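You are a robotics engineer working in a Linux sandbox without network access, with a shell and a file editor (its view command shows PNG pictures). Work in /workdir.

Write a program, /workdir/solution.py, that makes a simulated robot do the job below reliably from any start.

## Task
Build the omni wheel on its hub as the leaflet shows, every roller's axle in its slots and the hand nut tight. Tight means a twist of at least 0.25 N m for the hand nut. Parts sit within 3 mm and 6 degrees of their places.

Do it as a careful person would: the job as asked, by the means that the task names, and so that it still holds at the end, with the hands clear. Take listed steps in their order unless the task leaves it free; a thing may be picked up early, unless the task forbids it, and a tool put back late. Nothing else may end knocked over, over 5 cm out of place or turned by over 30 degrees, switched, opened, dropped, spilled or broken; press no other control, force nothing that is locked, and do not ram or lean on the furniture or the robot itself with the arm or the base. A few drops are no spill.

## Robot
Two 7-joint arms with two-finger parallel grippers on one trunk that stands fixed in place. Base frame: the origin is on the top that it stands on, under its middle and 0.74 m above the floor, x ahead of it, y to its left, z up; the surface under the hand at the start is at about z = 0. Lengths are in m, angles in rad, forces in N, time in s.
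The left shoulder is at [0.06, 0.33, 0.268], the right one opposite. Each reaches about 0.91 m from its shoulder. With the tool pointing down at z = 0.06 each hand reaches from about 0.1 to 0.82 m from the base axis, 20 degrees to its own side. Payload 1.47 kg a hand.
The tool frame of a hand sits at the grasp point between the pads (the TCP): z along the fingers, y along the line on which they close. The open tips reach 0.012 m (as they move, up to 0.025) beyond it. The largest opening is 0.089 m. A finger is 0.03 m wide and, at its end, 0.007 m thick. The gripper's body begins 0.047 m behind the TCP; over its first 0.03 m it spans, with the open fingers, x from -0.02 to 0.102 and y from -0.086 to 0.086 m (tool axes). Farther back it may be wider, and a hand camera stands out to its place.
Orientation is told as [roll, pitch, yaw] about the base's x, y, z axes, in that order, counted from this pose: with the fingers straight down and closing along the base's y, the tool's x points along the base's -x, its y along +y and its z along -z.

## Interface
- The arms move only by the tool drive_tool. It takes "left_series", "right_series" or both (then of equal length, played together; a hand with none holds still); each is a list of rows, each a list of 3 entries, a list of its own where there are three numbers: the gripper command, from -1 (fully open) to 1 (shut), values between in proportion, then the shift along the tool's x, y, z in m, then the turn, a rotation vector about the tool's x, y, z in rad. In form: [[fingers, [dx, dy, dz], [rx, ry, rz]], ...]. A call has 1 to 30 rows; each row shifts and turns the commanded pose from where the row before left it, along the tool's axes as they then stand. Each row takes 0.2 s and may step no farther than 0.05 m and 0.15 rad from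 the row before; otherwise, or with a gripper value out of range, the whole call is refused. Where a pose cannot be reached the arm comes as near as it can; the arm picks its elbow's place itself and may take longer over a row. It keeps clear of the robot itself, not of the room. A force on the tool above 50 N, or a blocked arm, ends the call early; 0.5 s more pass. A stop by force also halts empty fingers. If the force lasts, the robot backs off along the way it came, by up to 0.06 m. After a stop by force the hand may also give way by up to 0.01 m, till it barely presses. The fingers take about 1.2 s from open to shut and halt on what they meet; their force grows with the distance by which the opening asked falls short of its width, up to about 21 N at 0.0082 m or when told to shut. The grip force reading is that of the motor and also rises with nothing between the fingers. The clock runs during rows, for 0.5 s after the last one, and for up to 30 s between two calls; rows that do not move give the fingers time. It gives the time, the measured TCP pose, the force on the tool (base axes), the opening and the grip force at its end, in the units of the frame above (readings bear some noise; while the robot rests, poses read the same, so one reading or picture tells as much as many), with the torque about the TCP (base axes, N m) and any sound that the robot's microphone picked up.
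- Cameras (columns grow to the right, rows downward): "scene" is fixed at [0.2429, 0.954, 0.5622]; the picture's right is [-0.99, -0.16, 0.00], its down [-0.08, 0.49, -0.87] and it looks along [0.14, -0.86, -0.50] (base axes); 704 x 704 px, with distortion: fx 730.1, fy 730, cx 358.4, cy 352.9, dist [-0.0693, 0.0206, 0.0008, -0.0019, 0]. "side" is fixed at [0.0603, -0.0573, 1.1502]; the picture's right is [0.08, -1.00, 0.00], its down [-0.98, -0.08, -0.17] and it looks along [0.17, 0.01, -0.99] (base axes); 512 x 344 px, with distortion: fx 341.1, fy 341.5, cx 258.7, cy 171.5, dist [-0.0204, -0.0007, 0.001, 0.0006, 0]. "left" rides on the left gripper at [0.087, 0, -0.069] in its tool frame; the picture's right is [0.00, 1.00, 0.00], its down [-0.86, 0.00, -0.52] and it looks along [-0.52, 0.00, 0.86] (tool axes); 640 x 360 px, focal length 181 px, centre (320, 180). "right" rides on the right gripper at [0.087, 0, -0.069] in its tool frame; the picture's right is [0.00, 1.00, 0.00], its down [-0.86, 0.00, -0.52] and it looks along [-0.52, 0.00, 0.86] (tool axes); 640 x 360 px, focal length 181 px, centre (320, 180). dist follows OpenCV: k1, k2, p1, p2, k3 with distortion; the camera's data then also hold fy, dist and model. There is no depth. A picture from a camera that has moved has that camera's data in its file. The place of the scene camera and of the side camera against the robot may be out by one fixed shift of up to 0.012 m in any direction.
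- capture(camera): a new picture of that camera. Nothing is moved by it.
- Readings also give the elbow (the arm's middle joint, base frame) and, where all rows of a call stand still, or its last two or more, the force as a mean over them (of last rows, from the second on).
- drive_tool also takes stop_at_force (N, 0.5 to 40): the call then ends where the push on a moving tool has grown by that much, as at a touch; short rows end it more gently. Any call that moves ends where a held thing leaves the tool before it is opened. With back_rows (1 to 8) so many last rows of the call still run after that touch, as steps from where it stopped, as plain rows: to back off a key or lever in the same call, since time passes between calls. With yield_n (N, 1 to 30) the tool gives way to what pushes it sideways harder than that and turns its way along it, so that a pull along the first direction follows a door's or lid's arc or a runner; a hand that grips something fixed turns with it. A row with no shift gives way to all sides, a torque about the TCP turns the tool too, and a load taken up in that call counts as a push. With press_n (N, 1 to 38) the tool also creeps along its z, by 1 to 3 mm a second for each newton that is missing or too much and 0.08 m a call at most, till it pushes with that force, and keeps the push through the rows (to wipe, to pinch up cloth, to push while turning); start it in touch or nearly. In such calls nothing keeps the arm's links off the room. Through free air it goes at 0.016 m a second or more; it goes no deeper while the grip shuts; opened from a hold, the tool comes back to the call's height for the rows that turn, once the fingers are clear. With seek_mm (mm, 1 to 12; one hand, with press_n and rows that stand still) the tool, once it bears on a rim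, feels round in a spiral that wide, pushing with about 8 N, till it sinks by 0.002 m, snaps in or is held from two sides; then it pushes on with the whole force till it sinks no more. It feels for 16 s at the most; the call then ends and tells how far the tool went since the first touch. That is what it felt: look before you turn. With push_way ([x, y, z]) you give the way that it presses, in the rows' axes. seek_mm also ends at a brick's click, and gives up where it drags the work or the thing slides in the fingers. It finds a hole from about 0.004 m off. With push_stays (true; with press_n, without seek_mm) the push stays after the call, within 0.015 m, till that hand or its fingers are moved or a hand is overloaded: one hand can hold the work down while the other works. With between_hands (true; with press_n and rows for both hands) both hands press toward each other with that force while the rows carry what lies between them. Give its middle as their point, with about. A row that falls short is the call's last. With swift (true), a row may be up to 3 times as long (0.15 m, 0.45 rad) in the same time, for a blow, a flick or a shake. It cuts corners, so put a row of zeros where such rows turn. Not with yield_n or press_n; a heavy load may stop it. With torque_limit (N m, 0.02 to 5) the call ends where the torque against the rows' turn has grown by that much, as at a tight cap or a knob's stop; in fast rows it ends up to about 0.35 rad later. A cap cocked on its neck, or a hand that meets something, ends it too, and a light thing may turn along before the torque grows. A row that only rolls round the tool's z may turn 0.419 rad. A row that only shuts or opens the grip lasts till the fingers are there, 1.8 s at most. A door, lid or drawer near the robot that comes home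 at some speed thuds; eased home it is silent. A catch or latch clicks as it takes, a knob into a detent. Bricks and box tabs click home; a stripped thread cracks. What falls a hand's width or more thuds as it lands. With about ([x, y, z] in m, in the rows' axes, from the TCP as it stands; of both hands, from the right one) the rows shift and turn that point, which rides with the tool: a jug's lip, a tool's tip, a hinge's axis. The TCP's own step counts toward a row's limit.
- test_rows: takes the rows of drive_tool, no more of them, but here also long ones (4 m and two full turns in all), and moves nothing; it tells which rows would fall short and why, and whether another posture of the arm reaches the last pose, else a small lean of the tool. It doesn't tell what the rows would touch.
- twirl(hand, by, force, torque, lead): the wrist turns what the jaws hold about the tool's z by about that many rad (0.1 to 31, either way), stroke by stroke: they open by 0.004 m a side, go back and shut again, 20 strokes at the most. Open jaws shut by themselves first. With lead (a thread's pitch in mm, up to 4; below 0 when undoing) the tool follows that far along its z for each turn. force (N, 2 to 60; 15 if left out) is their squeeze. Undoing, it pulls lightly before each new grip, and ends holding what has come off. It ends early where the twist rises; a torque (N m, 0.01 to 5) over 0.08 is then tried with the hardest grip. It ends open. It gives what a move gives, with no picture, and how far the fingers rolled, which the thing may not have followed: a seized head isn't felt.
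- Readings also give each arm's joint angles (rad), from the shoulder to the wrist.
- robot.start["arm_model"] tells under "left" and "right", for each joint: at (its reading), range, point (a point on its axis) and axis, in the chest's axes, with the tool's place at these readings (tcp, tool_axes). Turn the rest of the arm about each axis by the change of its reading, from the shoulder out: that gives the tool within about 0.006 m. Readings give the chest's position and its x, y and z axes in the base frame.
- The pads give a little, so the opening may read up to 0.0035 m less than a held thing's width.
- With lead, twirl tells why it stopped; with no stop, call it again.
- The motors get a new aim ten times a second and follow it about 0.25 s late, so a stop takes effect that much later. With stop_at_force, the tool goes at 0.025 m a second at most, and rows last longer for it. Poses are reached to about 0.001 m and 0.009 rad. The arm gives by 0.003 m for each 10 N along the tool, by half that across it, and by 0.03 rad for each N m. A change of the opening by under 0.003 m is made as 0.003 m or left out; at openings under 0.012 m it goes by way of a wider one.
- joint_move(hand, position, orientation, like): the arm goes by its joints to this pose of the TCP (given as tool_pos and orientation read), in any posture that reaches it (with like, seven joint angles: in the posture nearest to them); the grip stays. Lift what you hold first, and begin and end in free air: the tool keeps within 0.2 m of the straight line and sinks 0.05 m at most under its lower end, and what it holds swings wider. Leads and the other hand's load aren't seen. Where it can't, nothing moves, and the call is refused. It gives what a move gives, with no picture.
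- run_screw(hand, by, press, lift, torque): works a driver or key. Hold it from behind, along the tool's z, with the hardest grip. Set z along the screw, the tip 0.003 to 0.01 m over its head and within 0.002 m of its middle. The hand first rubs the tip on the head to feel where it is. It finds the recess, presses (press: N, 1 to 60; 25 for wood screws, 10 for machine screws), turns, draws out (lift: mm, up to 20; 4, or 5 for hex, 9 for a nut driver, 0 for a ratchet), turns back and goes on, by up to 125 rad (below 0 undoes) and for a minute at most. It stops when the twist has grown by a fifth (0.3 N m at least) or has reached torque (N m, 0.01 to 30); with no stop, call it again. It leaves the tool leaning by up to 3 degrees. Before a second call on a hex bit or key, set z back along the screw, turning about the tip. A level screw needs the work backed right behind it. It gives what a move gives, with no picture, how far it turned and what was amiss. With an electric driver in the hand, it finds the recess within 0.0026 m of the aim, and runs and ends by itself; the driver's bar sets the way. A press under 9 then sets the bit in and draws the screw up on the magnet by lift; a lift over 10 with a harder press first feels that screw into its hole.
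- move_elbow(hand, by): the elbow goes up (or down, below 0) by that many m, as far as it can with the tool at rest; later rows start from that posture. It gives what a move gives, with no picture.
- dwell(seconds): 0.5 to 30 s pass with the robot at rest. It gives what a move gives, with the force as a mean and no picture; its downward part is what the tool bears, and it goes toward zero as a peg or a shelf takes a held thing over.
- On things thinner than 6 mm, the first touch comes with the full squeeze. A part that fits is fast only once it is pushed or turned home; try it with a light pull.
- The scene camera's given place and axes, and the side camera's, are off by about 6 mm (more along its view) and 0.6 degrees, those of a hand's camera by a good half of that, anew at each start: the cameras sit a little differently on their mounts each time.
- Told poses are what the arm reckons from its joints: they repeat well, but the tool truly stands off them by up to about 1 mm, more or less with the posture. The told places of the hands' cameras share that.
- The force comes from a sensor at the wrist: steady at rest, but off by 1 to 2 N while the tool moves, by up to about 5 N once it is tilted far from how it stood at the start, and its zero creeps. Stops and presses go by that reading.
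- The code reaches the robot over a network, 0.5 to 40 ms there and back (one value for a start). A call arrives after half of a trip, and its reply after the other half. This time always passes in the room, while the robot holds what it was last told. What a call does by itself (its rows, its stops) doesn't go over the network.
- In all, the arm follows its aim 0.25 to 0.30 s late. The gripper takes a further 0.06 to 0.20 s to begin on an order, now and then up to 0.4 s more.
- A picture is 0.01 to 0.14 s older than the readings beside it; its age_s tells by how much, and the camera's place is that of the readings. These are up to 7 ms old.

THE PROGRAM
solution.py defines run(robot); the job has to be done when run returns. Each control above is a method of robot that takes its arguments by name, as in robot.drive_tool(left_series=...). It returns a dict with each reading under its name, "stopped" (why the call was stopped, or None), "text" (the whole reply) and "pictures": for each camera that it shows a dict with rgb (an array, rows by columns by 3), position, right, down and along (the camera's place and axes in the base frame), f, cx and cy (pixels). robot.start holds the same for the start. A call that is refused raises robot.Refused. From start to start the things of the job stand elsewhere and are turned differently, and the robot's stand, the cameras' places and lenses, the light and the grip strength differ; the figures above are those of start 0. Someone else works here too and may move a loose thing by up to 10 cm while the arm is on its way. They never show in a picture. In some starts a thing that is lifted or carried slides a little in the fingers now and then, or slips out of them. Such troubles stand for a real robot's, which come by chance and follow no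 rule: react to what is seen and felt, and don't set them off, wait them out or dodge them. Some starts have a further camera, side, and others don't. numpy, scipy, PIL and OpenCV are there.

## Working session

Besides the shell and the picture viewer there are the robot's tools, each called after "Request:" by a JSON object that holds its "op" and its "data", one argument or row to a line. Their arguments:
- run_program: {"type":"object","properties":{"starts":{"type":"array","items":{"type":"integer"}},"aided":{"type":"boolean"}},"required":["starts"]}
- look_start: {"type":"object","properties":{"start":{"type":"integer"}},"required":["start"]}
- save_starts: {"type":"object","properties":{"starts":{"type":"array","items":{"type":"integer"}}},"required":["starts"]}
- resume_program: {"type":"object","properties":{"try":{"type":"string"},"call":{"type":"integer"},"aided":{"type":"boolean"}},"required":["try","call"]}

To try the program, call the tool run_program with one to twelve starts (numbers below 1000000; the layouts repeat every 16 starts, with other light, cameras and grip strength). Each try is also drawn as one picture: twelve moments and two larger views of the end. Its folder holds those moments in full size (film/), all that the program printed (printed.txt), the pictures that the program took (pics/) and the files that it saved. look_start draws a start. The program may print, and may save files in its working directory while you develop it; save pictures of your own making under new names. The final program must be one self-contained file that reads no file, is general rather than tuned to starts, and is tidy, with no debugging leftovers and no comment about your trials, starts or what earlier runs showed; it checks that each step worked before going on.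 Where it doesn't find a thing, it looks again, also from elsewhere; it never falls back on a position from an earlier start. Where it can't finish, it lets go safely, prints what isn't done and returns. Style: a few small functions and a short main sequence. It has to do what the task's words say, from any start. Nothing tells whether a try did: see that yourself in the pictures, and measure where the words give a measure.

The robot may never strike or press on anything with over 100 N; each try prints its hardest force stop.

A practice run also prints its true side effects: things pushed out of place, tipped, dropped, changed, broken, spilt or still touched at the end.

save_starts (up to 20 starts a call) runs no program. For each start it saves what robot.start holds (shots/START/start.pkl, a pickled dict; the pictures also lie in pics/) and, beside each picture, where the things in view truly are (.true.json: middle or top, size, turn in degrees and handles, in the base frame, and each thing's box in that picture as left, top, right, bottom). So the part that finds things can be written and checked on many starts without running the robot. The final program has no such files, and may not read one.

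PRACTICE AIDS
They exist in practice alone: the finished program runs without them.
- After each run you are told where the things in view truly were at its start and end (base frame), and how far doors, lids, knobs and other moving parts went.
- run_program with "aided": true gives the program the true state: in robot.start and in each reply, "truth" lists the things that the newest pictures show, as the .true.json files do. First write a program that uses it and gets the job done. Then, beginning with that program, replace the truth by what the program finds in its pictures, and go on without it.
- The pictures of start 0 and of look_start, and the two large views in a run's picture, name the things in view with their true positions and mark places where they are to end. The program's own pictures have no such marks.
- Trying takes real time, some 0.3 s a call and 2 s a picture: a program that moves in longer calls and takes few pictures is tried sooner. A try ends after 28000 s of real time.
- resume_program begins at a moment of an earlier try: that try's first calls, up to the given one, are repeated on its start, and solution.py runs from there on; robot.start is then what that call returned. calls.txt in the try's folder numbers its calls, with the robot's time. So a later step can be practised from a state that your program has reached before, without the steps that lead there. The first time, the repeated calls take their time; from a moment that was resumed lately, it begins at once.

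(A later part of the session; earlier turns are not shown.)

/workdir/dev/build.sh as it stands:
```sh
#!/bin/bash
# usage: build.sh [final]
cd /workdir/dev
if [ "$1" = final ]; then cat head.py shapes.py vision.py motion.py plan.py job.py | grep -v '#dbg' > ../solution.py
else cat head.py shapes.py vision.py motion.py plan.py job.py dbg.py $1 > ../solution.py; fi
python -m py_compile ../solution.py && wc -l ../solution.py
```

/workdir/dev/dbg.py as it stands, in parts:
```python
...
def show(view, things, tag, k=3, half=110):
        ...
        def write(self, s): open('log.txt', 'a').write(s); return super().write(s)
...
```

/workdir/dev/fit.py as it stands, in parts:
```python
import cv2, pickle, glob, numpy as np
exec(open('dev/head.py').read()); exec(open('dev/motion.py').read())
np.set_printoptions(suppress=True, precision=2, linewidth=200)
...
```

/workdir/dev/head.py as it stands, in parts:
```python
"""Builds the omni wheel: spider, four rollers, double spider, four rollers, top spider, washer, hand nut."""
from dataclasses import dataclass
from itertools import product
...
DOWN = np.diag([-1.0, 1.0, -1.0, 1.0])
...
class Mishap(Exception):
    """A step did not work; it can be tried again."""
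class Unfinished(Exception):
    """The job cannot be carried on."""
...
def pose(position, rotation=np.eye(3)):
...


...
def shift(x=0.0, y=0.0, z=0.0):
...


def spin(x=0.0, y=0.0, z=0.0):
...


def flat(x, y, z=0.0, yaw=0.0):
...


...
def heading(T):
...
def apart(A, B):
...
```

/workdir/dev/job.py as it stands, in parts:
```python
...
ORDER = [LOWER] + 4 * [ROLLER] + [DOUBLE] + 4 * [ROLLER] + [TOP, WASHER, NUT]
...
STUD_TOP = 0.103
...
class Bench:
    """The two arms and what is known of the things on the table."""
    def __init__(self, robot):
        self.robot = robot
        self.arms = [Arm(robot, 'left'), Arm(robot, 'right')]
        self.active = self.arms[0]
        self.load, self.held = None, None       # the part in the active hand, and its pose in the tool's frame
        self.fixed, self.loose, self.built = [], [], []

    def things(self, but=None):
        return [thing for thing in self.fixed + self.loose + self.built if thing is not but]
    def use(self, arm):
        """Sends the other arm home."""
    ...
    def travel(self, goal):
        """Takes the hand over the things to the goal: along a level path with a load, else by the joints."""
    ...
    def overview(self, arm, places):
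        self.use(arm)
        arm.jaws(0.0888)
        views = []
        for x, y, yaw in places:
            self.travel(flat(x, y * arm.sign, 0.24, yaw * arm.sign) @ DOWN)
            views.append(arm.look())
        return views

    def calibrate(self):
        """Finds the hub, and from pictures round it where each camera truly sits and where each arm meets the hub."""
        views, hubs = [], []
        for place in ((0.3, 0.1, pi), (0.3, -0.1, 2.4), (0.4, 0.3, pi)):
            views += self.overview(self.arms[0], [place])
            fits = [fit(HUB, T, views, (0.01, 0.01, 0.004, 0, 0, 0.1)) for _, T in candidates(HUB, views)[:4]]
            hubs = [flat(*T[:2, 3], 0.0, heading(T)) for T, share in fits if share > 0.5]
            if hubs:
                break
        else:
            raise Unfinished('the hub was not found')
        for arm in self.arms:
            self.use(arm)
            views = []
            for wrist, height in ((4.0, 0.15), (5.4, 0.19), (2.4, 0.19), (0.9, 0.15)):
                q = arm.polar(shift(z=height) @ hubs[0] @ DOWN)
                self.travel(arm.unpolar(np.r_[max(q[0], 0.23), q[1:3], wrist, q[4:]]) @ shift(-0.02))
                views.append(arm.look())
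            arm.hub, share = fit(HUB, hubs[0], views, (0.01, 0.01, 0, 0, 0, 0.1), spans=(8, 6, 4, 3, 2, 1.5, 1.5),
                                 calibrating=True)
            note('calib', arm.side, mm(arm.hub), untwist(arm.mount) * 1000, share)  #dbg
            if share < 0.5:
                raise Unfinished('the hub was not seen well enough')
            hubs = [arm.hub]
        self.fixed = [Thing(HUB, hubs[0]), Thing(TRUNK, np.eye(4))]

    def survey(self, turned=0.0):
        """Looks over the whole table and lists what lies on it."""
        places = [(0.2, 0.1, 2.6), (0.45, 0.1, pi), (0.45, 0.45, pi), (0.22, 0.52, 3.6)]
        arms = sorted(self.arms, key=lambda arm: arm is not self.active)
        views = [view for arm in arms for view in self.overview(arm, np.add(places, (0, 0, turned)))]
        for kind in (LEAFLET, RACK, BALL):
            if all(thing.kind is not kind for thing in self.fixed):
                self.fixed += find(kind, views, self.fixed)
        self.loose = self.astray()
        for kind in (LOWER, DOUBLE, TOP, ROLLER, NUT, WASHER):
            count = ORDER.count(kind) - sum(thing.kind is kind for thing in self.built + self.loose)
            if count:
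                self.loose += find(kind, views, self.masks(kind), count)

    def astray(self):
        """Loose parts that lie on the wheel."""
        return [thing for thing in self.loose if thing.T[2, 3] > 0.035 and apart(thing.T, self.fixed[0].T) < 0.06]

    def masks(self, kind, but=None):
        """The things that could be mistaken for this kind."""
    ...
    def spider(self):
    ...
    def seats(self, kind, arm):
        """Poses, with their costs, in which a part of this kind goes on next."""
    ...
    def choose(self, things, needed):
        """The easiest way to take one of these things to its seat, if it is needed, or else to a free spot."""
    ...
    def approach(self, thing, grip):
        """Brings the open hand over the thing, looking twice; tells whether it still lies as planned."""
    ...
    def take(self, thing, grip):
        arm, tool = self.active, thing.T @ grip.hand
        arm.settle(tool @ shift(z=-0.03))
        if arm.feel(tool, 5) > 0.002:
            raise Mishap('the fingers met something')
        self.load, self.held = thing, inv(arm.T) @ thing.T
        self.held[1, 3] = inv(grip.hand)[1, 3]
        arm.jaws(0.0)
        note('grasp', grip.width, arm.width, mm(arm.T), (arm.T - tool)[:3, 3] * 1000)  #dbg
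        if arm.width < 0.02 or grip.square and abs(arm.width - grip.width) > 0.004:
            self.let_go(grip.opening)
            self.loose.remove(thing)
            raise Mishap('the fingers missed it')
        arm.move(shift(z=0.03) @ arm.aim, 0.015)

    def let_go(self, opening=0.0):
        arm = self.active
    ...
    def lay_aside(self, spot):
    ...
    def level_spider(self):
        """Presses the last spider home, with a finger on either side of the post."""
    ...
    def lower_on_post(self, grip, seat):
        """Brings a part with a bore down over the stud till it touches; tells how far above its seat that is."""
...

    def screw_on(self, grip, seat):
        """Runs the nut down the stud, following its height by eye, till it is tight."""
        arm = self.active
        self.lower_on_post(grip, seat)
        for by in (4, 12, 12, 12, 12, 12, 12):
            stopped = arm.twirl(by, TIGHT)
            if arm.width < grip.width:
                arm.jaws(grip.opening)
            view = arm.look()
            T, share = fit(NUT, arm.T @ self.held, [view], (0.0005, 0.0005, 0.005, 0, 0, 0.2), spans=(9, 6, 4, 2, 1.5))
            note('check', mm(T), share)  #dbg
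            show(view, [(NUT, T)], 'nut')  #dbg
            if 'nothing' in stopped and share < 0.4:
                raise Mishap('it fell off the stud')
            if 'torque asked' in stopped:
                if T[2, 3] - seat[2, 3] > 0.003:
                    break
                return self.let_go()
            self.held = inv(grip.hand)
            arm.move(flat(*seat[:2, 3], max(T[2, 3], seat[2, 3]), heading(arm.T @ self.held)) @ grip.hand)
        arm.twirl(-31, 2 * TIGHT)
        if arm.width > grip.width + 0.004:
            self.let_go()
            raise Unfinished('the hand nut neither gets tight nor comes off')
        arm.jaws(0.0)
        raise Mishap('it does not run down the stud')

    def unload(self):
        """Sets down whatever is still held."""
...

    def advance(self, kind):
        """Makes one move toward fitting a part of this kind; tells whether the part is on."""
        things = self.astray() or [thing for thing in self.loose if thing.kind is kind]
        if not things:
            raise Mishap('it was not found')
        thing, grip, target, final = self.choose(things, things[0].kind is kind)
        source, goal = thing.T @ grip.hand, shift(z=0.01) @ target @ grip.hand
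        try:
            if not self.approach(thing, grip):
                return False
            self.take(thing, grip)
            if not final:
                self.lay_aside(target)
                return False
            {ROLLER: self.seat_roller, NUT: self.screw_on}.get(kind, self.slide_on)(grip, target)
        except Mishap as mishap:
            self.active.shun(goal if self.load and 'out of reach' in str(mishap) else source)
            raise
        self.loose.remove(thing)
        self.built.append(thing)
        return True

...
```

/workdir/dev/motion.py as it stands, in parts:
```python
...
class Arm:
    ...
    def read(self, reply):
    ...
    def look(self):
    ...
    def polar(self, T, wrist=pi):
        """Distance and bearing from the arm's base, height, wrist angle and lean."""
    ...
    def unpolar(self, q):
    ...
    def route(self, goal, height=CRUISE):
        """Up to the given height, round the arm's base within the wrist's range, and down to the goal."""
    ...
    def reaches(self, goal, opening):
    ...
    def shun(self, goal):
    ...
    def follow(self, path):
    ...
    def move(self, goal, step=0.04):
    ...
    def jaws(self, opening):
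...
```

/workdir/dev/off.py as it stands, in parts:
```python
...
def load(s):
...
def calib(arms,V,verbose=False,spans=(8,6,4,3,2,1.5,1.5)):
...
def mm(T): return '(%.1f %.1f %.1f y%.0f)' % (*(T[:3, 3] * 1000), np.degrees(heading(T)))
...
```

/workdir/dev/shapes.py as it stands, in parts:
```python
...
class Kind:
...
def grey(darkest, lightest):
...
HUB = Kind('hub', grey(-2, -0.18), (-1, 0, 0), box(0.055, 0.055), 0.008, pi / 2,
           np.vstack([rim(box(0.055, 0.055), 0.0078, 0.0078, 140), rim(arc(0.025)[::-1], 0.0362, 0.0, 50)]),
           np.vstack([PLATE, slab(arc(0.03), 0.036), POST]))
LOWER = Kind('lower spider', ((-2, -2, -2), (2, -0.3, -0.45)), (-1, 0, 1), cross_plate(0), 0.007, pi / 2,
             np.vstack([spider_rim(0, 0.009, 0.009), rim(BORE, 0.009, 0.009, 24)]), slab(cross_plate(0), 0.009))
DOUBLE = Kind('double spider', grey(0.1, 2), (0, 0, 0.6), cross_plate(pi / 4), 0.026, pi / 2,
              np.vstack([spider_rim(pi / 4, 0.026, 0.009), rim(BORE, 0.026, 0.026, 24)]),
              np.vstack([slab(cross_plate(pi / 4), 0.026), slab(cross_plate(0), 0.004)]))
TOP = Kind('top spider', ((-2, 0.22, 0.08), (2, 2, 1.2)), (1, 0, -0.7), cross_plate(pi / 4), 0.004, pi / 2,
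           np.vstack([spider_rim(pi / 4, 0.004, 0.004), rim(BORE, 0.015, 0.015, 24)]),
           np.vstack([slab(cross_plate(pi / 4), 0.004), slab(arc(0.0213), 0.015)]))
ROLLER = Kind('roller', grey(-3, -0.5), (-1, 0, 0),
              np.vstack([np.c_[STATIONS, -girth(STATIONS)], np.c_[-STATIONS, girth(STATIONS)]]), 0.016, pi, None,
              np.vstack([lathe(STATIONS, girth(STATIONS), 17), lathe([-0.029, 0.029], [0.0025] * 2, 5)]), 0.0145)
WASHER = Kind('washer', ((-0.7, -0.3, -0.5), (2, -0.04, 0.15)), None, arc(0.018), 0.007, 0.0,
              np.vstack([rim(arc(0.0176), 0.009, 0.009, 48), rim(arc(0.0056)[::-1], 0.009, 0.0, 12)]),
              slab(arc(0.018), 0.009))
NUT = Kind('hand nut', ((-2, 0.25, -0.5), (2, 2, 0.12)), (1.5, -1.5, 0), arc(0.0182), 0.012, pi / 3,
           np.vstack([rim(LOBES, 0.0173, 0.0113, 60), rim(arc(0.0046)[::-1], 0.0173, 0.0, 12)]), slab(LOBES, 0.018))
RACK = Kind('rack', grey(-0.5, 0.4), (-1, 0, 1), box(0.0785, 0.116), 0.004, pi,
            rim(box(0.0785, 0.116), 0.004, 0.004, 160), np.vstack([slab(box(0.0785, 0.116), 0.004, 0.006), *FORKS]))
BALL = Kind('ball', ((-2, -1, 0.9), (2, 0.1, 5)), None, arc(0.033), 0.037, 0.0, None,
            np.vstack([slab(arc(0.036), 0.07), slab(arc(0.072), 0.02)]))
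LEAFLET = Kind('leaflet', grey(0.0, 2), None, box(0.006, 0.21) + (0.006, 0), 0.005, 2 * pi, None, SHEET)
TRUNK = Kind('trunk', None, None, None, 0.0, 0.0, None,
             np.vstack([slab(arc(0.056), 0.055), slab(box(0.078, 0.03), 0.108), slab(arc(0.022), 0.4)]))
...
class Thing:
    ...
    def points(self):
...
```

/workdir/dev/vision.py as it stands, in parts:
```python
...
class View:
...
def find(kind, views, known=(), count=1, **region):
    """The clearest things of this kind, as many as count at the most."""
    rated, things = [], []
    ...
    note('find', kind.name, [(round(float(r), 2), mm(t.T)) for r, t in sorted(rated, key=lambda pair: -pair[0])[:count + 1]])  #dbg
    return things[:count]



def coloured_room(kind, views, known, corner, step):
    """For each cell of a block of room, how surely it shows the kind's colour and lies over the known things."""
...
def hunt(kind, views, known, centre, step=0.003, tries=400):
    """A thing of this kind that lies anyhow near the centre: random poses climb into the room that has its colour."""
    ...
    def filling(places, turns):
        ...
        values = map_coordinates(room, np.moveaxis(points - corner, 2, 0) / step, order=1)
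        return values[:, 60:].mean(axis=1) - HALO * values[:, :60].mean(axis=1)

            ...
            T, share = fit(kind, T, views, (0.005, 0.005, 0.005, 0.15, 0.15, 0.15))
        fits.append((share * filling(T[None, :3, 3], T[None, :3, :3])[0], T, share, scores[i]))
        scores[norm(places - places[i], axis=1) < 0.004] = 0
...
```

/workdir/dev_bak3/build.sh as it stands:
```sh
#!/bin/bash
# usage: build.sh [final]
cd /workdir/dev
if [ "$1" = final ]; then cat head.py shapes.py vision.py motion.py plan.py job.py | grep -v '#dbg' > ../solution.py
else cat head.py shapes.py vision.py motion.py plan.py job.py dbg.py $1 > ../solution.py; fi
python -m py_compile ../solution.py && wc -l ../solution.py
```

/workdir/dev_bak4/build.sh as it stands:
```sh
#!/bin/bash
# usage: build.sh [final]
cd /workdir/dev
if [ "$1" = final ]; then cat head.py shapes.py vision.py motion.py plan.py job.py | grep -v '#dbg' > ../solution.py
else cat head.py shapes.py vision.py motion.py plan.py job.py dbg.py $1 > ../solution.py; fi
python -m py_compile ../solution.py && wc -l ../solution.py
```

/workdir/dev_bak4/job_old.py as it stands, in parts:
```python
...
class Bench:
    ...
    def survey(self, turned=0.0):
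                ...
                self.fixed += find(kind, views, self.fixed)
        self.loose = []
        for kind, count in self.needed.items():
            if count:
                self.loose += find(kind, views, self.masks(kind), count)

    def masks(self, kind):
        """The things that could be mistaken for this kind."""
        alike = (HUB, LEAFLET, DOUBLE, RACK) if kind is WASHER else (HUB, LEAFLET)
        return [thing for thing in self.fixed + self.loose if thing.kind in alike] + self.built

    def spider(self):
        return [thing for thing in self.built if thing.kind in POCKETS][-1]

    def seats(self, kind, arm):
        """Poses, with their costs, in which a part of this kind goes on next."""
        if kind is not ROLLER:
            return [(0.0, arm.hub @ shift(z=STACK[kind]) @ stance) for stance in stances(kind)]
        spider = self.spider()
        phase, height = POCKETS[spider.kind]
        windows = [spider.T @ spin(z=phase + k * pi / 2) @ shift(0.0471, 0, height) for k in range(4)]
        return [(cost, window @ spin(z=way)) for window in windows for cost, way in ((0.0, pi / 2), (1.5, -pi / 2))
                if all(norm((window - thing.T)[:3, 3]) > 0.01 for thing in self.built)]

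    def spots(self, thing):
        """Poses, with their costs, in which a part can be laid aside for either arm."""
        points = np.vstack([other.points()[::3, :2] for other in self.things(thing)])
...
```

```bash
cd /workdir && cat dev/dbg.py dev/off.py dev/x2.py dev/resume.py /tmp/t.py dev/lg; ls runs | tail -40
```

```text
import os, time, pickle
np.set_printoptions(suppress=True, precision=2, linewidth=220)
_shown = [0]
def note(*a): print(*[(round(float(x), 4) if isinstance(x, (float, np.floating)) else x) for x in a], flush=True)
def mm(T): return '(%.1f %.1f %.1f y%.0f)' % (*(T[:3, 3] * 1000), np.degrees(heading(T)))
def show(view, things, tag, k=3, half=110):
    im = (255 * (view.raw[..., ::-1] / 255.) ** .7).astype(np.uint8); im[view.free < .5] = (im[view.free < .5] * .8 + [0, 30, 0]).astype(np.uint8)
    UV = [view.project(outline(kd, T, view)[0]) for kd, T in things]
    if things[0][0] in (ROLLER, WASHER, NUT): k, half = 5, 66
    m = np.clip(np.median(np.vstack(UV), 0).astype(int), 0, [640, 360])
    im = cv2.copyMakeBorder(im, 400, 400, 400, 400, 0)[m[1] + 400 - half:m[1] + 400 + half, m[0] + 400 - half:m[0] + 400 + half]
    im = cv2.resize(im, None, fx=k, fy=k, interpolation=cv2.INTER_CUBIC)
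    for uv, c in zip(UV, [(0, 0, 255), (0, 255, 255), (255, 0, 255), (255, 255, 0)] * 5):
        for q in (uv - m + half + .5) * k - .5:
            if abs(q).max() < 5000: cv2.circle(im, tuple((q * 16).astype(int)), 18, c, -1, cv2.LINE_AA, 4)
    _shown[0] += 1; name = f'{_shown[0]:03d}_{tag}'
    cv2.putText(im, name, (5, 20), 0, .7, (255, 255, 255), 2); os.makedirs('ov', exist_ok=True); cv2.imwrite(f'ov/{name}.jpg', im)
    pickle.dump(dict(rgb=view.raw, told=view.told, f=view.f, centre=view.centre, tool=view.tool, width=view.width, mount=view.arm.mount, things=[(kd.name, T) for kd, T in things]), open(f'ov/{name}.pkl', 'wb'))
_run = run
def run(robot):
    import sys, io, contextlib
    class Tee(io.StringIO):
        def write(self, s): open('log.txt', 'a').write(s); return super().write(s)
    out = Tee()
    try:
        with contextlib.redirect_stdout(out): _run(robot)
    finally:
        for l in out.getvalue().splitlines():
            if l.split(' ')[0] not in ('test', 'find', 'again', 'grasp', 'in', 'spider', 'lowered', 'sought', 'check', 'PLAN', 'calib', 'stopped', 'twirl'): print(l[:150])
import pickle, glob, time
for f in ('head','shapes','vision'): exec(open(f'/workdir/dev/{f}.py').read())
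exec(open('/workdir/dev/an.py').read())
np.set_printoptions(suppress=True, precision=2, linewidth=200)
class Stub: pass
def load(s):
    S, tr = pickle.load(open(glob.glob(f'/workdir/runs/0*_start{s}/shots.pkl')[0], 'rb'))
    arms = {k: Stub() for k in ('left', 'right')}; V = []
    for k, a in arms.items(): a.mount = np.eye(4); a.side = k; a.width=.0888
    for tag, side, T, pic, j in S:
        arms[side].T = T; v = View(pic, arms[side]); v.tag = tag; v.raw = pic['rgb']; V.append(v)
    u = {}
    for t in tr: u[t['name'], round(t['centre'][0], 2) if 'roller' in t['name'] else 0, round(t['centre'][1], 2) if 'roller' in t['name'] else 0] = t
    return arms, V, list(u.values())
def draw(view, things, k=3, centre=None, half=80):
    im=gam(view.raw[...,::-1]).copy(); im[view.free<.5]=(im[view.free<.5]*.7+[0,50,0]).astype(np.uint8)
    UV=[view.project(outline(kd,T,view)[0]) for kd,T in things]
    m=(np.vstack(UV).mean(0) if centre is None else np.array(centre)).astype(int); m=np.clip(m,0,[640,360])
    im=cv2.copyMakeBorder(im,400,400,400,400,0)[m[1]+400-half:m[1]+400+half,m[0]+400-half:m[0]+400+half]
    im=cv2.resize(im,None,fx=k,fy=k,interpolation=cv2.INTER_CUBIC)
    for uv,c in zip(UV,[(0,0,255),(0,255,255),(255,0,255),(255,255,0)]*5):
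        for q in (uv-m+half+.5)*k-.5:
            if abs(q).max()<5000: cv2.circle(im,tuple((q*16).astype(int)),16,c,-1,cv2.LINE_AA,4)
    return im
def calib(arms,V,verbose=False,spans=(8,6,4,3,2,1.5,1.5)):
    c=candidates(HUB,[v for v in V if v.tag=='survey']); T=c[0][1]
    for a in arms.values():
        a.hub,sc=fit(HUB,T,[v for v in V if v.arm is a and v.tag=='hub'],(.01,.01,0,0,0,.1),None,spans,True)
        if verbose: print(' ',a.side,[round(x[0],2) for x in c[:3]],a.hub[:2,3]*1000,round(wrap(heading(a.hub),pi/2)*1000,1),untwist(a.mount)*1000,round(sc,2))
NAMES={'lower spider':LOWER,'double spider':DOUBLE,'top spider':TOP,'wheel roller':ROLLER,'thick washer':WASHER,'hand nut':NUT,'tennis ball':BALL}
KINDS={k.name:k for k in (HUB,LOWER,DOUBLE,TOP,ROLLER,WASHER,NUT)}
def ov(run,n):
    d=pickle.load(open(glob.glob(f'/workdir/runs/{run}/ov/{n:03d}_*.pkl')[0],'rb'))
    a=Stub(); a.mount=d['mount']; a.T=d['tool']; a.width=d['width']; t=d['told']
    v=View(dict(rgb=d['rgb'],position=t[:3,3],right=t[:3,0],down=t[:3,1],along=t[:3,2],f=d['f'],cx=d['centre'][0]+.5,cy=d['centre'][1]+.5),a)
    return v,[(KINDS[k],T) for k,T in d['things']]
def note(*a): pass
def mm(T): return '(%.1f %.1f %.1f y%.0f)' % (*(T[:3, 3] * 1000), np.degrees(heading(T)))
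def draw2(view, kind, T, k=5, half=108, span=2, gray=False):
    im=gam(view.raw[...,::-1]).copy()
    if gray: im=np.repeat(np.clip((view.rgb@kind.tint)*150+100,0,255).astype(np.uint8)[...,None],3,2)
    P,n,off,cl=measure(kind,T,view,span); uv=view.project(P)
    m=np.clip(((uv.min(0)+uv.max(0))/2).astype(int),0,[640,360])
    im=cv2.copyMakeBorder(im,400,400,400,400,0)[m[1]+400-half:m[1]+400+half,m[0]+400-half:m[0]+400+half]
    im=cv2.resize(im,None,fx=k,fy=k,interpolation=cv2.INTER_CUBIC)
    f=lambda q:tuple((((q-m+half+.5)*k-.5)*16).astype(int))
    for q,nn,o,c in zip(uv,n,off,cl):
        col=(0,0,255) if c>.5 else (255,0,255) if c>0 else (0,0,0)
        cv2.circle(im,f(q),24,col,-1,cv2.LINE_AA,4)
        if c>0: cv2.line(im,f(q),f(q+nn*o*4),(0,255,255),1,cv2.LINE_AA,4)
    return im
def pics(run, mounts, width=.072):
    import json
    arms={k:Stub() for k in ('left','right')}; V={}
    M0=pose([.087,0,-.069],np.array([[0,1,0],[-.857,0,-.515],[-.515,0,.857]]).T)
    for k,a in arms.items(): a.mount=twist(np.array(mounts[k])/1000); a.width=width; a.side=k
    for f in sorted(glob.glob(f'/workdir/runs/{run}/pics/*_left.json')+glob.glob(f'/workdir/runs/{run}/pics/*_right.json')):
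        d=json.load(open(f)); a=arms[f.split('_')[-1][:-5]]; d['rgb']=cv2.imread(f[:-4]+'png')[...,::-1]
        a.T=pose(d['position'],np.array([d[k] for k in ('right','down','along')]).T)@inv(M0)
        v=View(d,a); v.raw=d['rgb']; V[int(f.split('/')[-1].split('_')[0])]=v
    return V
def mounts(run):
    import re
    return {l.split()[1]:[float(x) for x in re.search(r'\[(.*)\]',l)[1].split()] for l in open(f'/workdir/runs/{run}/printed.txt') if l.startswith('calib')}
def mounts(run):
    import re
    return {l.split()[1]:[float(x) for x in re.search(r'\[(.*)\]',l)[1].split()] for l in open(f'/workdir/runs/{run}/log.txt') if l.startswith('calib')}
def drop(run,i=-1):
    d=pickle.load(open(sorted(glob.glob(f'/workdir/runs/{run}/drop*.pkl'))[i],'rb'))
    a=Stub(); a.mount=d['mount']; a.width=.0888; a.hub=d['hub']; V=[]
    for T,pic,tr in d['S']:
        a.T=T; v=View(pic,a); v.raw=pic['rgb']; V.append(v)
    return d,V
# sabotage: drop parts over the hub, record where they end
def _run(robot):
    rng = np.random.default_rng(int(robot.start['pictures']['left']['rgb'].sum()))
    stage = int(rng.choice([0, 1, 2, 3, 4, 5, 5, 6, 7, 8, 9, 10, 10, 11, 11, 12]))
    print('stage', stage)
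    bench = Bench(robot); bench.use(None); bench.calibrate(); bench.survey()
    class Stop(Exception): pass
    def drop(grip, seat):
        arm, thing = bench.active, bench.load
        if thing.kind is ROLLER:
            deck = bench.spider().points()[:, 2].max()
            goal = pose([*arm.hub[:2, 3], deck + 0.135], (seat @ inv(bench.held))[:3, :3])
            if rng.random() < .25: goal = shift(z=rng.uniform(.04, .08)) @ seat @ inv(bench.held)
        else:
            goal = shift(z=STUD_TOP + 0.006 - seat[2, 3]) @ seat @ inv(bench.held)
            if rng.random() < .6: goal = raised(goal, CRUISE)
        off = rng.uniform(0, .05) * (rng.random() < .6) if goal[2, 3] > .15 else 0
        d = arm.T[:2, 3] - arm.hub[:2, 3]; goal = shift(*(off * d / norm(d))) @ goal
        bench.travel(goal); arm.jaws(0.0888); robot.dwell(seconds=2)
        bench.load = bench.held = None
        S = []
        for wrist in (4.0, 5.4, 2.4, 0.9):
            q = arm.polar(shift(z=0.2) @ arm.hub @ DOWN)
            bench.travel(arm.unpolar(np.r_[max(q[0], 0.23), q[1:3], wrist, q[4:]]) @ shift(-0.02))
            r = robot.capture(camera=arm.side); S.append((arm.T, r['pictures'][arm.side], r.get('truth')))
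        _shown[0] += 1
        pickle.dump(dict(S=S, mount=arm.mount, hub=arm.hub, kind=thing.kind.name, built=[(t.kind.name, t.T) for t in bench.built], loose=[(t.kind.name, t.T) for t in bench.loose if t is not thing]), open(f'drop{_shown[0]:03d}.pkl', 'wb'))
        tr = {(t['name'], tuple(np.round(t['centre'], 3))) for _, _, u in S for t in u or [] if thing.kind.name in t['name']}
        tr = [np.subtract(c, [*arm.hub[:2, 3], 0]) for n, c in tr if all(norm(np.subtract(c[:2], t.T[:2, 3])) > .006 or abs(c[2] - t.T[2, 3]) > .004 for t in bench.things(thing) if t.kind is thing.kind)]
        print('DROP', thing.kind.name, len(bench.built), 'off', round(off * 1000), 'z', round(goal[2, 3] * 1000), '->', [(round(norm(c[:2]) * 1000), round(c[2] * 1000)) for c in tr])
        n[0] += 1
        if n[0] > 3 or not tr or norm(tr[0][:2]) < .075: raise Stop
        raise Mishap('dropped')
    n = [0]
    try:
        for i, kind in enumerate(ORDER):
            if i == stage: bench.seat_roller = bench.slide_on = bench.screw_on = drop
            bench.install(kind)
    except (Stop, Unfinished): pass
def restore(robot, run, kinds, loose):
    import re
    bench = Bench(robot)
    for l in run.strip().splitlines():
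        arm = bench.arms[l.split()[1] == 'right']
        x, y = [float(v) / 1000 for v in re.search(r'\((\S+) (\S+)', l).groups()]
        arm.hub = flat(x, y); arm.mount = twist(np.array(re.search(r'\[(.*)\]', l)[1].split(), float) / 1000)
    hub = bench.arms[0].hub
    bench.fixed = [Thing(HUB, hub)]
    for kind in ORDER[:kinds]:
        bench.built.append(Thing(kind, bench.seats(kind, bench.arms[0])[0][1]))
    bench.loose = [Thing(k, flat(x, y, k.rest, np.radians(a))) for k, x, y, a in loose]
    bench.active = max(bench.arms, key=lambda a: apart(a.T, a.home))
    for a in bench.arms:
        if a is not bench.active: a.aim = a.home if apart(a.T, a.home) < .005 else a.aim
        a.grip = command(a.width)
    return bench
exec(open('/workdir/dev/off.py').read())
import sys
HALO=float(sys.argv[1]); DOUBLE.colour=grey(float(sys.argv[2]),2)
ims=[]
for run in sorted(glob.glob('/workdir/runs/025_*')):
    run=run.split('/')[-1]
    L=[l.split('->')[1].strip() for l in open(f'/workdir/runs/{run}/log.txt') if l.startswith('DROP')]
    for i,l in enumerate(L):
        d,V=drop(run,i); kind=KINDS[d['kind']]
        known=[Thing(HUB,d['hub']),Thing(TRUNK,np.eye(4))]+[Thing(KINDS[k],T) for k,T in d['built']]
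        known+=[Thing(KINDS[k],T) for k,T in d['loose'] if k!='roller']
        known+=find(ROLLER,V,known,8,centre=d['hub'][:2,3],half=(.2,.2))
        t=time.time(); F=hunt(kind,V,known,d['hub'][:2,3])
        print(run[4:],kind.name,l,[ '%.2f sh%.2f f%.2f r%.0f z%.0f t%.2f'%(r,sh,f,apart(T,d['hub'])*1000,T[2,3]*1000,abs(T[2,0]) if kind is ROLLER else np.arccos(T[2,2])) for r,T,sh,f in F[:2]],round(time.time()-t,1))
        if i==len(L)-1: ims.append(draw(V[3],[(kind,F[0][1])],2,half=100))
cv2.imwrite('/workdir/v/a.png',tile(ims,4))
#!/bin/bash
grep -v '^test\|^find\|force on the tool changed' /workdir/runs/$1/log.txt | sed 's/  */ /g; s/\[ /[/g' | cut -c1-${4:-150} | sed -n ${2:-1},${3:-999}p
017_start10
018_start0
018_start10
019_start0
019_start10
019_start3
019_start5
020_start5
021_start5
022_start5
023_start0
023_start1
023_start2
023_start3
023_start4
023_start5
023_start6
023_start7
024_start10
024_start11
024_start12
024_start13
024_start14
024_start15
024_start4
024_start6
024_start8
024_start9
025_start17
025_start18
025_start20
025_start21
025_start22
025_start23
025_start25
025_start26
025_start28
025_start29
025_start30
025_start31
```

View /workdir/start0/pics/000_scene.png

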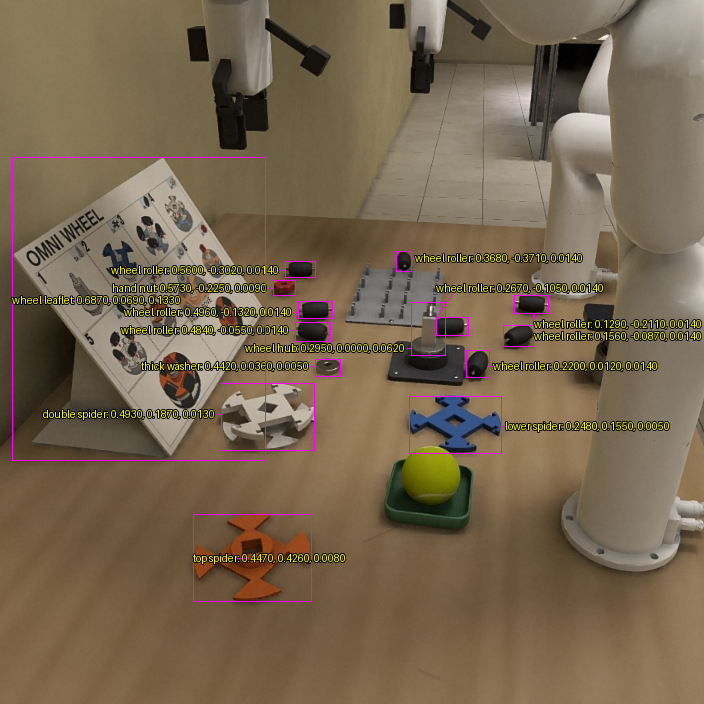

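```bash
cd /workdir && python /tmp/t.py 0.7 0.0 2>&1 | cut -c1-200; dev/lg 024_start11 1 60
```

```text
start17 lower spider [(0, 41)] ['0.59 sh0.93 f0.66 r1 z36 t0.01', '0.59 sh0.93 f0.65 r0 z35 t0.01'] 2.2
start18 top spider [(1, 79)] ['0.64 sh0.89 f0.54 r0 z72 t0.00', '0.63 sh0.89 f0.67 r0 z72 t0.00'] 2.1
start20 roller [(189, 15)] ['0.03 sh0.28 f0.17 r180 z43 t0.80', '0.02 sh0.14 f0.16 r122 z109 t0.84'] 1.9
start20 roller [(47, 68)] ['0.44 sh0.71 f0.55 r47 z69 t0.05', '0.44 sh0.71 f0.67 r47 z69 t0.01'] 1.8
start21 top spider [(1, 79)] ['0.66 sh0.94 f0.71 r0 z72 t0.00', '0.65 sh0.94 f0.68 r0 z72 t0.00'] 1.8
start22 roller [(120, 18)] ['0.07 sh0.33 f0.34 r118 z41 t0.02', '0.07 sh0.26 f0.34 r110 z48 t0.43'] 1.9
start22 roller [(177, 15)] ['0.06 sh0.30 f0.29 r43 z46 t0.13', '0.06 sh0.30 f0.32 r113 z39 t0.63'] 1.9
start22 roller [(34, 69)] ['0.20 sh0.54 f0.43 r34 z70 t0.60', '0.20 sh0.53 f0.41 r34 z70 t0.60'] 1.9
start23 double spider [(1, 58)] ['0.42 sh0.87 f0.45 r0 z45 t0.00', '0.41 sh0.87 f0.43 r0 z45 t0.00'] 2.1
start25 roller [(149, 15)] ['0.06 sh0.33 f0.24 r138 z33 t0.26', '0.04 sh0.37 f0.28 r146 z24 t0.30'] 1.9
start25 roller [(254, 15)] ['0.03 sh0.27 f0.24 r144 z27 t0.67', '0.02 sh0.50 f0.22 r142 z24 t0.99'] 1.7
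start25 roller [(312, 15)] ['0.06 sh0.56 f0.24 r146 z22 t0.19', '0.05 sh0.28 f0.24 r133 z45 t0.23'] 1.8
start25 roller [(108, 22)] ['0.04 sh0.25 f0.24 r101 z48 t0.47', '0.04 sh0.25 f0.26 r104 z70 t0.38'] 2.0
start26 hand nut [(1, 111)] ['0.51 sh0.75 f0.70 r1 z102 t0.03', '0.51 sh0.76 f0.69 r0 z102 t0.02'] 1.6
start28 roller [(111, 15), (342, 15)] ['0.11 sh0.55 f0.32 r44 z50 t0.03', '0.08 sh0.59 f0.31 r45 z49 t0.10'] 1.8
start28 roller [(46, 58)] ['0.27 sh0.61 f0.49 r46 z59 t0.13', '0.26 sh0.61 f0.52 r46 z59 t0.13'] 1.7
start29 roller [(166, 15)] ['0.07 sh0.26 f0.34 r42 z49 t0.25', '0.07 sh0.26 f0.32 r42 z49 t0.15'] 1.8
start29 roller [(132, 15)] ['0.07 sh0.32 f0.31 r42 z47 t0.05', '0.06 sh0.20 f0.32 r118 z54 t0.70'] 1.5
start29 roller [(135, 15), (104, 15)] ['0.08 sh0.30 f0.36 r42 z45 t0.13', '0.07 sh0.29 f0.33 r42 z44 t0.13'] 1.8
start29 roller [(193, 15)] ['0.07 sh0.49 f0.30 r128 z25 t0.19', '0.07 sh0.29 f0.31 r124 z38 t0.58'] 1.8
start30 roller [(47, 42)] ['0.39 sh0.60 f0.68 r47 z43 t0.11', '0.37 sh0.58 f0.64 r47 z43 t0.01'] 1.8
start31 double spider [(106, 40)] ['0.30 sh0.76 f0.39 r99 z29 t0.51', '0.30 sh0.75 f0.40 r98 z29 t0.51'] 1.9
calib left (294.7 -49.0 -0.0 y0) [4.82 0.84 0.99 -1.13 -0.28 0.89] 0.8747
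calib right (295.6 -50.7 -0.0 y0) [0.7 -0.62 -0.63 -0.32 -1.75 0.47] 0.8355
PLAN lower spider left 2.4 (169.4 48.2 -0.0 y64) [0. 0. -0.02 0. 0. 0. ] 0.058 0.072 seat (294.7 -49.0 36.2 y0) [0.3 -1.2 0.02 2.31 -0. 0. 0. ] [0.45 
again (169.2 49.4 -0.0 y63) [0.92 0.75 -0. 0. -0. -3.68] 0.9106
again (169.1 49.4 -0.0 y63) [-0.05 0.03 -0. 0. -0. 1.12] 0.8433
grasp 0.058 0.058 (168.9 49.6 23.2 y-116) [-0.21 0.23 0.14]
stopped stopped in row 12 (left hand): the held thing left the tool; the commanded pose is now the measured one (295.4 -48.9 132.2 y-180) [-0.4, 0.0, 
lower spider: stopped in row 12 (left hand): the held thing left the tool; the commanded pose is now the measured one
lower spider: it was not found
lower spider: it was not found
lower spider: it was not found
lower spider: it was not found
lower spider: it was not found
lower spider: it was not found
lower spider: it was not found
lower spider: it was not found
lower spider: it was not found
Not finished: the lower spider could not be fitted. Left to fit: lower spider, roller, roller, roller, roller, double spider, roller, roller, roller, 
```

```bash
cd /workdir && cp -r dev dev_bak5 && python - <<'E'
import re
v=open('dev/vision.py').read()
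v=v.replace("    return things[:count]\n\n\n\n","    return things[:count]\n\n\n")
v=v.replace("HALO * values","0.7 * values")
old=v[v.index("        fits.append((share * filling"):]
new='''        fits.append((share * filling(T[None, :3, 3], T[None, :3, :3])[0], T))
        scores[norm(places - places[i], axis=1) < 0.004] = 0
    rating, T = max(fits, key=lambda pair: pair[0])
    if kind is ROLLER:
        T = flat(*T[:3, 3], heading(T)) @ spin(y=-np.arcsin(T[2, 0]))
    note('hunt', kind.name, rating, mm(T), T[:3, 2])  #dbg
    show(views[-1], [(kind, T)], 'hunt')  #dbg
    return [Thing(kind, T)] if rating > 0.15 else []
'''
v=v.replace(old,new)
open('dev/vision.py','w').write(v)
E
cat > /tmp/s.py <<'E'
exec(open('/workdir/dev/off.py').read())
import sys
from multiprocessing import Pool
LOG=[]
def note(*a): LOG.append(a)
def job(s):
    arms,V,tr=load(s); calib(arms,V); S=[v for v in V if v.tag=='survey']
    fixed=[Thing(HUB,arms['left'].hub),Thing(TRUNK,np.eye(4))]+find(LEAFLET,S,[Thing(HUB,arms['left'].hub)])
    out=[]
    for dk in (0.1,0.0):
        DOUBLE.colour=grey(dk,2); LOG.clear(); find(DOUBLE,S,fixed); out.append(LOG[-1][2])
    return s,[np.round(t['centre'][:2],3) for t in tr if t['name']=='double spider'],out
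ss=sorted({int(f.split('start')[1].split('/')[0]) for f in glob.glob('/workdir/runs/0[01][09]_start*/shots.pkl')})
with Pool(4) as p:
    for r in p.map(job,ss): print(*r)
E
nproc; python /tmp/s.py
```

```text
2
16 [array([0.49, 0.19])] [[(0.62, '(492.5 186.8 0.0 y78)'), (0.09, '(486.1 219.6 0.0 y34)')], [(0.62, '(492.5 186.8 0.0 y78)'), (0.09, '(486.1 219.6 0.0 y34)')]]
17 [array([ 0.43, -0.  ])] [[(0.6, '(434.7 -1.4 -0.0 y35)'), (0.1, '(443.8 -33.6 0.0 y82)')], [(0.6, '(434.7 -1.4 -0.0 y35)'), (0.1, '(443.8 -33.6 0.0 y82)')]]
18 [array([0.41, 0.16])] [[(0.62, '(411.9 160.4 -0.0 y81)'), (0.09, '(406.2 193.4 0.0 y32)')], [(0.61, '(411.9 160.4 -0.0 y81)'), (0.08, '(406.2 193.4 0.0 y32)')]]
19 [array([0.44, 0.36])] [[(0.68, '(434.3 357.3 -0.0 y83)'), (0.08, '(425.2 389.7 -0.0 y39)')], [(0.69, '(434.3 357.3 -0.0 y83)'), (0.08, '(425.2 389.7 -0.0 y39)')]]
20 [array([0.38, 0.23])] [[(0.56, '(382.4 226.6 -0.0 y71)'), (0.07, '(406.9 203.8 0.0 y24)')], [(0.6, '(382.4 226.6 -0.0 y71)'), (0.09, '(405.0 250.9 -0.0 y24)')]]
21 [array([0.45, 0.16])] [[(0.63, '(445.7 163.9 -0.0 y5)'), (0.08, '(430.9 194.2 -0.0 y49)')], [(0.63, '(445.7 163.9 -0.0 y5)'), (0.08, '(430.9 194.2 -0.0 y49)')]]
22 [array([0.41, 0.28])] [[(0.64, '(410.8 276.7 0.0 y15)'), (0.08, '(390.3 303.0 -0.0 y61)')], [(0.64, '(410.8 276.7 0.0 y15)'), (0.08, '(390.3 303.0 -0.0 y61)')]]
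23 [array([0.38, 0.22])] [[(0.65, '(382.4 220.6 -0.0 y6)'), (0.06, '(414.5 211.3 0.0 y52)')], [(0.65, '(382.4 220.6 -0.0 y6)'), (0.08, '(365.6 249.7 -0.0 y53)')]]
24 [array([0.43, 0.31])] [[(0.68, '(431.1 308.3 -0.0 y6)'), (0.08, '(415.9 337.0 -0.0 y51)')], [(0.68, '(431.1 308.3 -0.0 y6)'), (0.08, '(415.9 337.0 -0.0 y51)')]]
25 [array([0.42, 0.24])] [[(0.6, '(416.0 243.6 0.0 y30)'), (0.08, '(420.3 209.6 -0.0 y75)')], [(0.61, '(416.0 243.6 0.0 y30)'), (0.08, '(420.3 209.6 -0.0 y75)')]]
26 [array([0.44, 0.12])] [[(0.63, '(442.0 123.6 -0.0 y77)'), (0.09, '(424.2 94.6 -0.0 y35)')], [(0.62, '(442.0 123.6 -0.0 y77)'), (0.08, '(424.2 94.6 -0.0 y35)')]]
27 [array([0.45, 0.13])] [[(0.6, '(453.1 126.3 -0.0 y67)'), (0.08, '(454.1 160.4 -0.0 y18)')], [(0.61, '(453.1 126.3 -0.0 y67)'), (0.08, '(454.1 160.4 -0.0 y18)')]]
28 [array([0.41, 0.32])] [[(0.53, '(414.5 318.1 -0.0 y4)'), (0.07, '(383.2 329.4 0.0 y47)')], [(0.52, '(414.5 318.1 -0.0 y4)'), (0.07, '(385.0 303.4 0.0 y50)')]]
29 [array([0.48, 0.09])] [[(0.68, '(484.3 88.8 -0.0 y32)'), (0.09, '(488.8 55.7 -0.0 y75)')], [(0.68, '(484.3 88.8 -0.0 y32)'), (0.09, '(488.7 55.6 -0.0 y75)')]]
30 [array([0.46, 0.25])] [[(0.63, '(458.4 247.7 0.0 y77)'), (0.08, '(452.5 280.6 0.0 y33)')], [(0.63, '(458.4 247.7 0.0 y77)'), (0.08, '(452.5 280.6 0.0 y33)')]]
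31 [array([0.43, 0.24])] [[(0.6, '(427.2 238.7 0.0 y69)'), (0.07, '(425.9 272.2 0.0 y26)')], [(0.59, '(427.2 238.7 0.0 y69)'), (0.07, '(428.8 272.6 -0.0 y22)')]]
```

```bash
cd /workdir && python - <<'E'
s=open('dev/shapes.py').read()
s=s.replace("DOUBLE = Kind('double spider', grey(0.1, 2)","DOUBLE = Kind('double spider', grey(0.0, 2)")
open('dev/shapes.py','w').write(s)
j=open('dev/job.py').read()
def rep(a,b):
    global j
    assert j.count(a)==1,(a,j.count(a))
    j=j.replace(a,b)
rep("""        self.fixed, self.loose, self.built = [], [], []
""","""        self.fixed, self.loose, self.built = [], [], []
        self.scene = None                       # where the last trouble arose
""")
rep("""    def calibrate(self):
""","""    def circle(self, place, heights):
        \"\"\"Pictures from four sides of a place.\"\"\"
        arm, views = self.active, []
        for wrist, height in zip((4.0, 5.4, 2.4, 0.9), heights):
            q = arm.polar(flat(np.clip(place[0, 3], 0.18, 0.5), place[1, 3], height) @ DOWN)
            tool = arm.unpolar(np.r_[np.clip(q[0], 0.23, 0.68), q[1:3], wrist, q[4:]]) @ shift(-0.02)
            if arm.reaches(tool, 0.0888):
                self.travel(tool)
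                views.append(arm.look())
        return views or [arm.look()]

    def calibrate(self):
""")
rep("""            views = []
            for wrist, height in ((4.0, 0.15), (5.4, 0.19), (2.4, 0.19), (0.9, 0.15)):
                q = arm.polar(shift(z=height) @ hubs[0] @ DOWN)
                self.travel(arm.unpolar(np.r_[max(q[0], 0.23), q[1:3], wrist, q[4:]]) @ shift(-0.02))
                views.append(arm.look())
""","""            views = self.circle(hubs[0], (0.15, 0.19, 0.19, 0.15))
""")
rep("""        self.loose = self.astray()
        for kind in (LOWER, DOUBLE, TOP, ROLLER, NUT, WASHER):
            count = ORDER.count(kind) - sum(thing.kind is kind for thing in self.built + self.loose)
            if count:
                self.loose += find(kind, views, self.masks(kind), count)

    def astray(self):
        \"\"\"Loose parts that lie on the wheel.\"\"\"
        return [thing for thing in self.loose if thing.T[2, 3] > 0.035 and apart(thing.T, self.fixed[0].T) < 0.06]
""","""        self.loose = []
        for kind, count in self.missing().items():
            self.loose += find(kind, views, self.masks(kind), count)

    def missing(self):
        \"\"\"How many parts of each kind have no known place.\"\"\"
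        return Counter(ORDER[:-2] + [NUT, WASHER]) - Counter(thing.kind for thing in self.built + self.loose)

    def search(self, place):
        \"\"\"Looks closely for missing parts that lie on or against other things near a place.\"\"\"
        self.use(min(self.arms, key=lambda arm: abs(norm(place[:2, 3] - arm.base) - 0.42)))
        self.active.jaws(0.0888)
        views = self.circle(place, [0.2] * 4)
        for kind in self.missing():
            for thing in hunt(kind, views, self.things(), place[:2, 3]):
                (self.built if self.fell_home(thing) else self.loose).append(thing)

    def fell_home(self, thing):
        due = thing.kind is ORDER[len(self.built)] and thing.kind is not NUT
        return due and any(apart(thing.T, seat) < 0.004 and abs((thing.T - seat)[2, 3]) < 0.002
                           for _, seat in self.seats(thing.kind, self.active))

    def on_wheel(self, thing):
        return thing.T[2, 3] > 0.025 and apart(thing.T, self.fixed[0].T) < 0.07
""")
rep("""        arm.move(shift(z=0.03) @ arm.aim, 0.015)

    def let_go""","""
    def lift(self):
        clear = STUD_TOP + 0.012 - self.load.T[2, 3] if self.on_wheel(self.load) else 0.0
        self.active.move(shift(z=max(0.03, clear)) @ self.active.aim, 0.015)

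    def let_go""")
rep("""    def screw_on(self, grip, seat):
        \"\"\"Runs the nut down the stud, following its height by eye, till it is tight.\"\"\"
        arm = self.active
        self.lower_on_post(grip, seat)
""","""    def screw_on(self, grip, seat):
        \"\"\"Runs the nut down the stud, following its height by eye, till it is tight.\"\"\"
        arm = self.active
""")
old=j[j.index("    def advance(self, kind):"):]
new='''    def deliver(self, thing, grip, seat):
        \"\"\"Takes the gripped part to its seat and fits it there.\"\"\"
        if thing.kind is NUT:
            if apart(thing.T, seat) > 0.002 or thing.T[2, 2] < np.cos(0.08):
                self.lift()
                self.lower_on_post(grip, seat)
            self.screw_on(grip, seat)
        else:
            self.lift()
            (self.seat_roller if thing.kind is ROLLER else self.slide_on)(grip, seat)
        self.loose.remove(thing)
        self.built.append(thing)

    def advance(self, kind):
        \"\"\"Makes one move toward fitting a part of this kind; what lies loose on the wheel is taken first.\"\"\"
        things = list(filter(self.on_wheel, self.loose))[:1] or [thing for thing in self.loose if thing.kind is kind]
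        if not things:
            raise Mishap('it was not found')
        self.scene = things[0].T
        thing, grip, target, final = self.choose(things, things[0].kind is kind)
        source, goal = thing.T @ grip.hand, shift(z=0.01) @ target @ grip.hand
        try:
            if self.approach(thing, grip):
                self.take(thing, grip)
                if final:
                    self.deliver(thing, grip, target)
                else:
                    self.lift()
                    self.lay_aside(target)
        except Mishap as mishap:
            self.scene = self.active.T if self.load else thing.T
            self.active.shun(goal if self.load and 'out of reach' in str(mishap) else source)
            raise

    def recover(self, attempt):
        \"\"\"Empties the hand and takes stock afresh.\"\"\"
        self.unload()
        self.survey(0.7 * (attempt % 3 - 1))
        if attempt % 3 == 2:
            self.loose = [thing for thing in self.loose if apart(thing.T, self.scene) > 0.03]
        places = [self.scene] + [thing.T for thing in self.fixed if thing.kind in (HUB, RACK, BALL)]
        for k, place in enumerate(places):
            if self.missing() and all(apart(place, other) > 0.05 for other in places[:k]):
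                self.search(place)
        if ORDER[len(self.built)] is ROLLER and apart(self.scene, self.fixed[0].T) < 0.1:
            if not any(map(self.on_wheel, self.loose)):
                self.level_spider()

    def install(self, step):
        \"\"\"Fits the part of this step of the leaflet.\"\"\"
        kind, troubled = ORDER[step], False
        for attempt in range(10):
            try:
                if troubled:
                    self.recover(attempt)
                troubled = False
                if len(self.built) == step:
                    self.advance(kind)
            except Mishap as mishap:
                print(f'{kind.name}: {mishap}')
                troubled = True
            if len(self.built) > step:
                return
        raise Unfinished(f'the {kind.name} could not be fitted')


def run(robot):
    bench = Bench(robot)
    try:
        bench.use(None)
        bench.calibrate()
        bench.survey()
        for step in range(len(ORDER)):
            bench.install(step)
        print('The wheel is built.')
    except (Unfinished, Mishap) as reason:
        print(f'Not finished: {reason}. Left to fit:', ', '.join(kind.name for kind in ORDER[len(bench.built):]))
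    try:
        bench.unload()
        bench.use(None)
    except Mishap as mishap:
        print(f'The hands could not be drawn back: {mishap}')
'''
j=j.replace(old,new)
rep("""        self.fixed = [Thing(HUB, hubs[0]), Thing(TRUNK, np.eye(4))]""","""        self.fixed, self.scene = [Thing(HUB, hubs[0]), Thing(TRUNK, np.eye(4))], hubs[0]""")
open('dev/job.py','w').write(j)
h=open('dev/head.py').read()
h=h.replace("from dataclasses import","from collections import Counter\nfrom dataclasses import")
open('dev/head.py','w').write(h)
d=open('dev/dbg.py').read()
d=d.replace("'twirl')","'twirl', 'hunt')")
open('dev/dbg.py','w').write(d)
E
dev/build.sh
```

```text
1180 ../solution.py
```

```bash
cd /workdir && python - <<'E'
j=open('dev/job.py').read()
def rep(a,b):
    global j
    assert j.count(a)==1,(a,j.count(a))
    j=j.replace(a,b)
rep("Counter(ORDER[:-2] + [NUT, WASHER])","Counter(ORDER)")
rep("""            for thing in hunt(kind, views, self.things(), place[:2, 3]):
                (self.built if self.fell_home(thing) else self.loose).append(thing)

    def fell_home(self, thing):
        due = thing.kind is ORDER[len(self.built)] and thing.kind is not NUT
        return due and any(apart(thing.T, seat) < 0.004 and abs((thing.T - seat)[2, 3]) < 0.002
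                           for _, seat in self.seats(thing.kind, self.active))
""","""            for thing in hunt(kind, views, self.things(), place[:2, 3]):
                self.enter(thing)

    def enter(self, thing):
        \"\"\"Lists a part as built if it is due and has fallen onto its seat, else as loose.\"\"\"
        if thing.kind is ORDER[len(self.built)] and thing.kind is not NUT:
            for _, seat in self.seats(thing.kind, self.active):
                if apart(thing.T, seat) < 0.004 and abs((thing.T - seat)[2, 3]) < 0.002:
                    return self.built.append(Thing(thing.kind, seat))
        self.loose.append(thing)
""")
open('dev/job.py','w').write(j)
E
cat > dev/x3.py <<'E'
# sabotage: drop parts on the way, then let the program go on
_deliver = Bench.deliver
_rng = [None]; _count = Counter()
def _drop(bench, thing, grip, seat):
    robot, arm = bench.robot, bench.active
    if _rng[0] is None: _rng[0] = np.random.default_rng(int(robot.start['pictures']['left']['rgb'].sum()))
    rng = _rng[0]
    if _count[len(bench.built)] or rng.random() > {ROLLER: .2, WASHER: .6}.get(thing.kind, .4): return _deliver(bench, thing, grip, seat)
    _count[len(bench.built)] += 1
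    bench.lift()
    if thing.kind is ROLLER:
        deck = bench.spider().points()[:, 2].max()
        goal = pose([*arm.hub[:2, 3], deck + 0.135], (seat @ inv(bench.held))[:3, :3])
    else:
        goal = shift(z=STUD_TOP + 0.006 - seat[2, 3]) @ seat @ inv(bench.held)
    path = arm.route(goal)
    near_ = [k for k, T in enumerate(path) if apart(T, goal) < .1 and k > 1]
    k = int(rng.choice(near_))
    arm.follow(path[:k + 1]); arm.jaws(0.0888); robot.dwell(seconds=1.5); arm.jaws(0.0)
    r = robot.capture(camera=arm.side)
    tr = {(t['name'], tuple(np.round(t['centre'], 3))) for t in r.get('truth') or [] if thing.kind.name in t['name']}
    tr = [np.subtract(c, [*arm.hub[:2, 3], 0]) for n, c in tr if all(norm(np.subtract(c[:2], t.T[:2, 3])) > .006 or abs(c[2] - t.T[2, 3]) > .004 for t in bench.things(thing) if t.kind is thing.kind)]
    raise Mishap(f'DROP {len(bench.built)} off {apart(arm.T, arm.hub) * 1000:.0f} z {arm.T[2, 3] * 1000:.0f} -> {[(round(norm(c[:2]) * 1000), round(c[2] * 1000)) for c in tr]}')
Bench.deliver = _drop
E
dev/build.sh x3.py
```

```text
1207 ../solution.py
```

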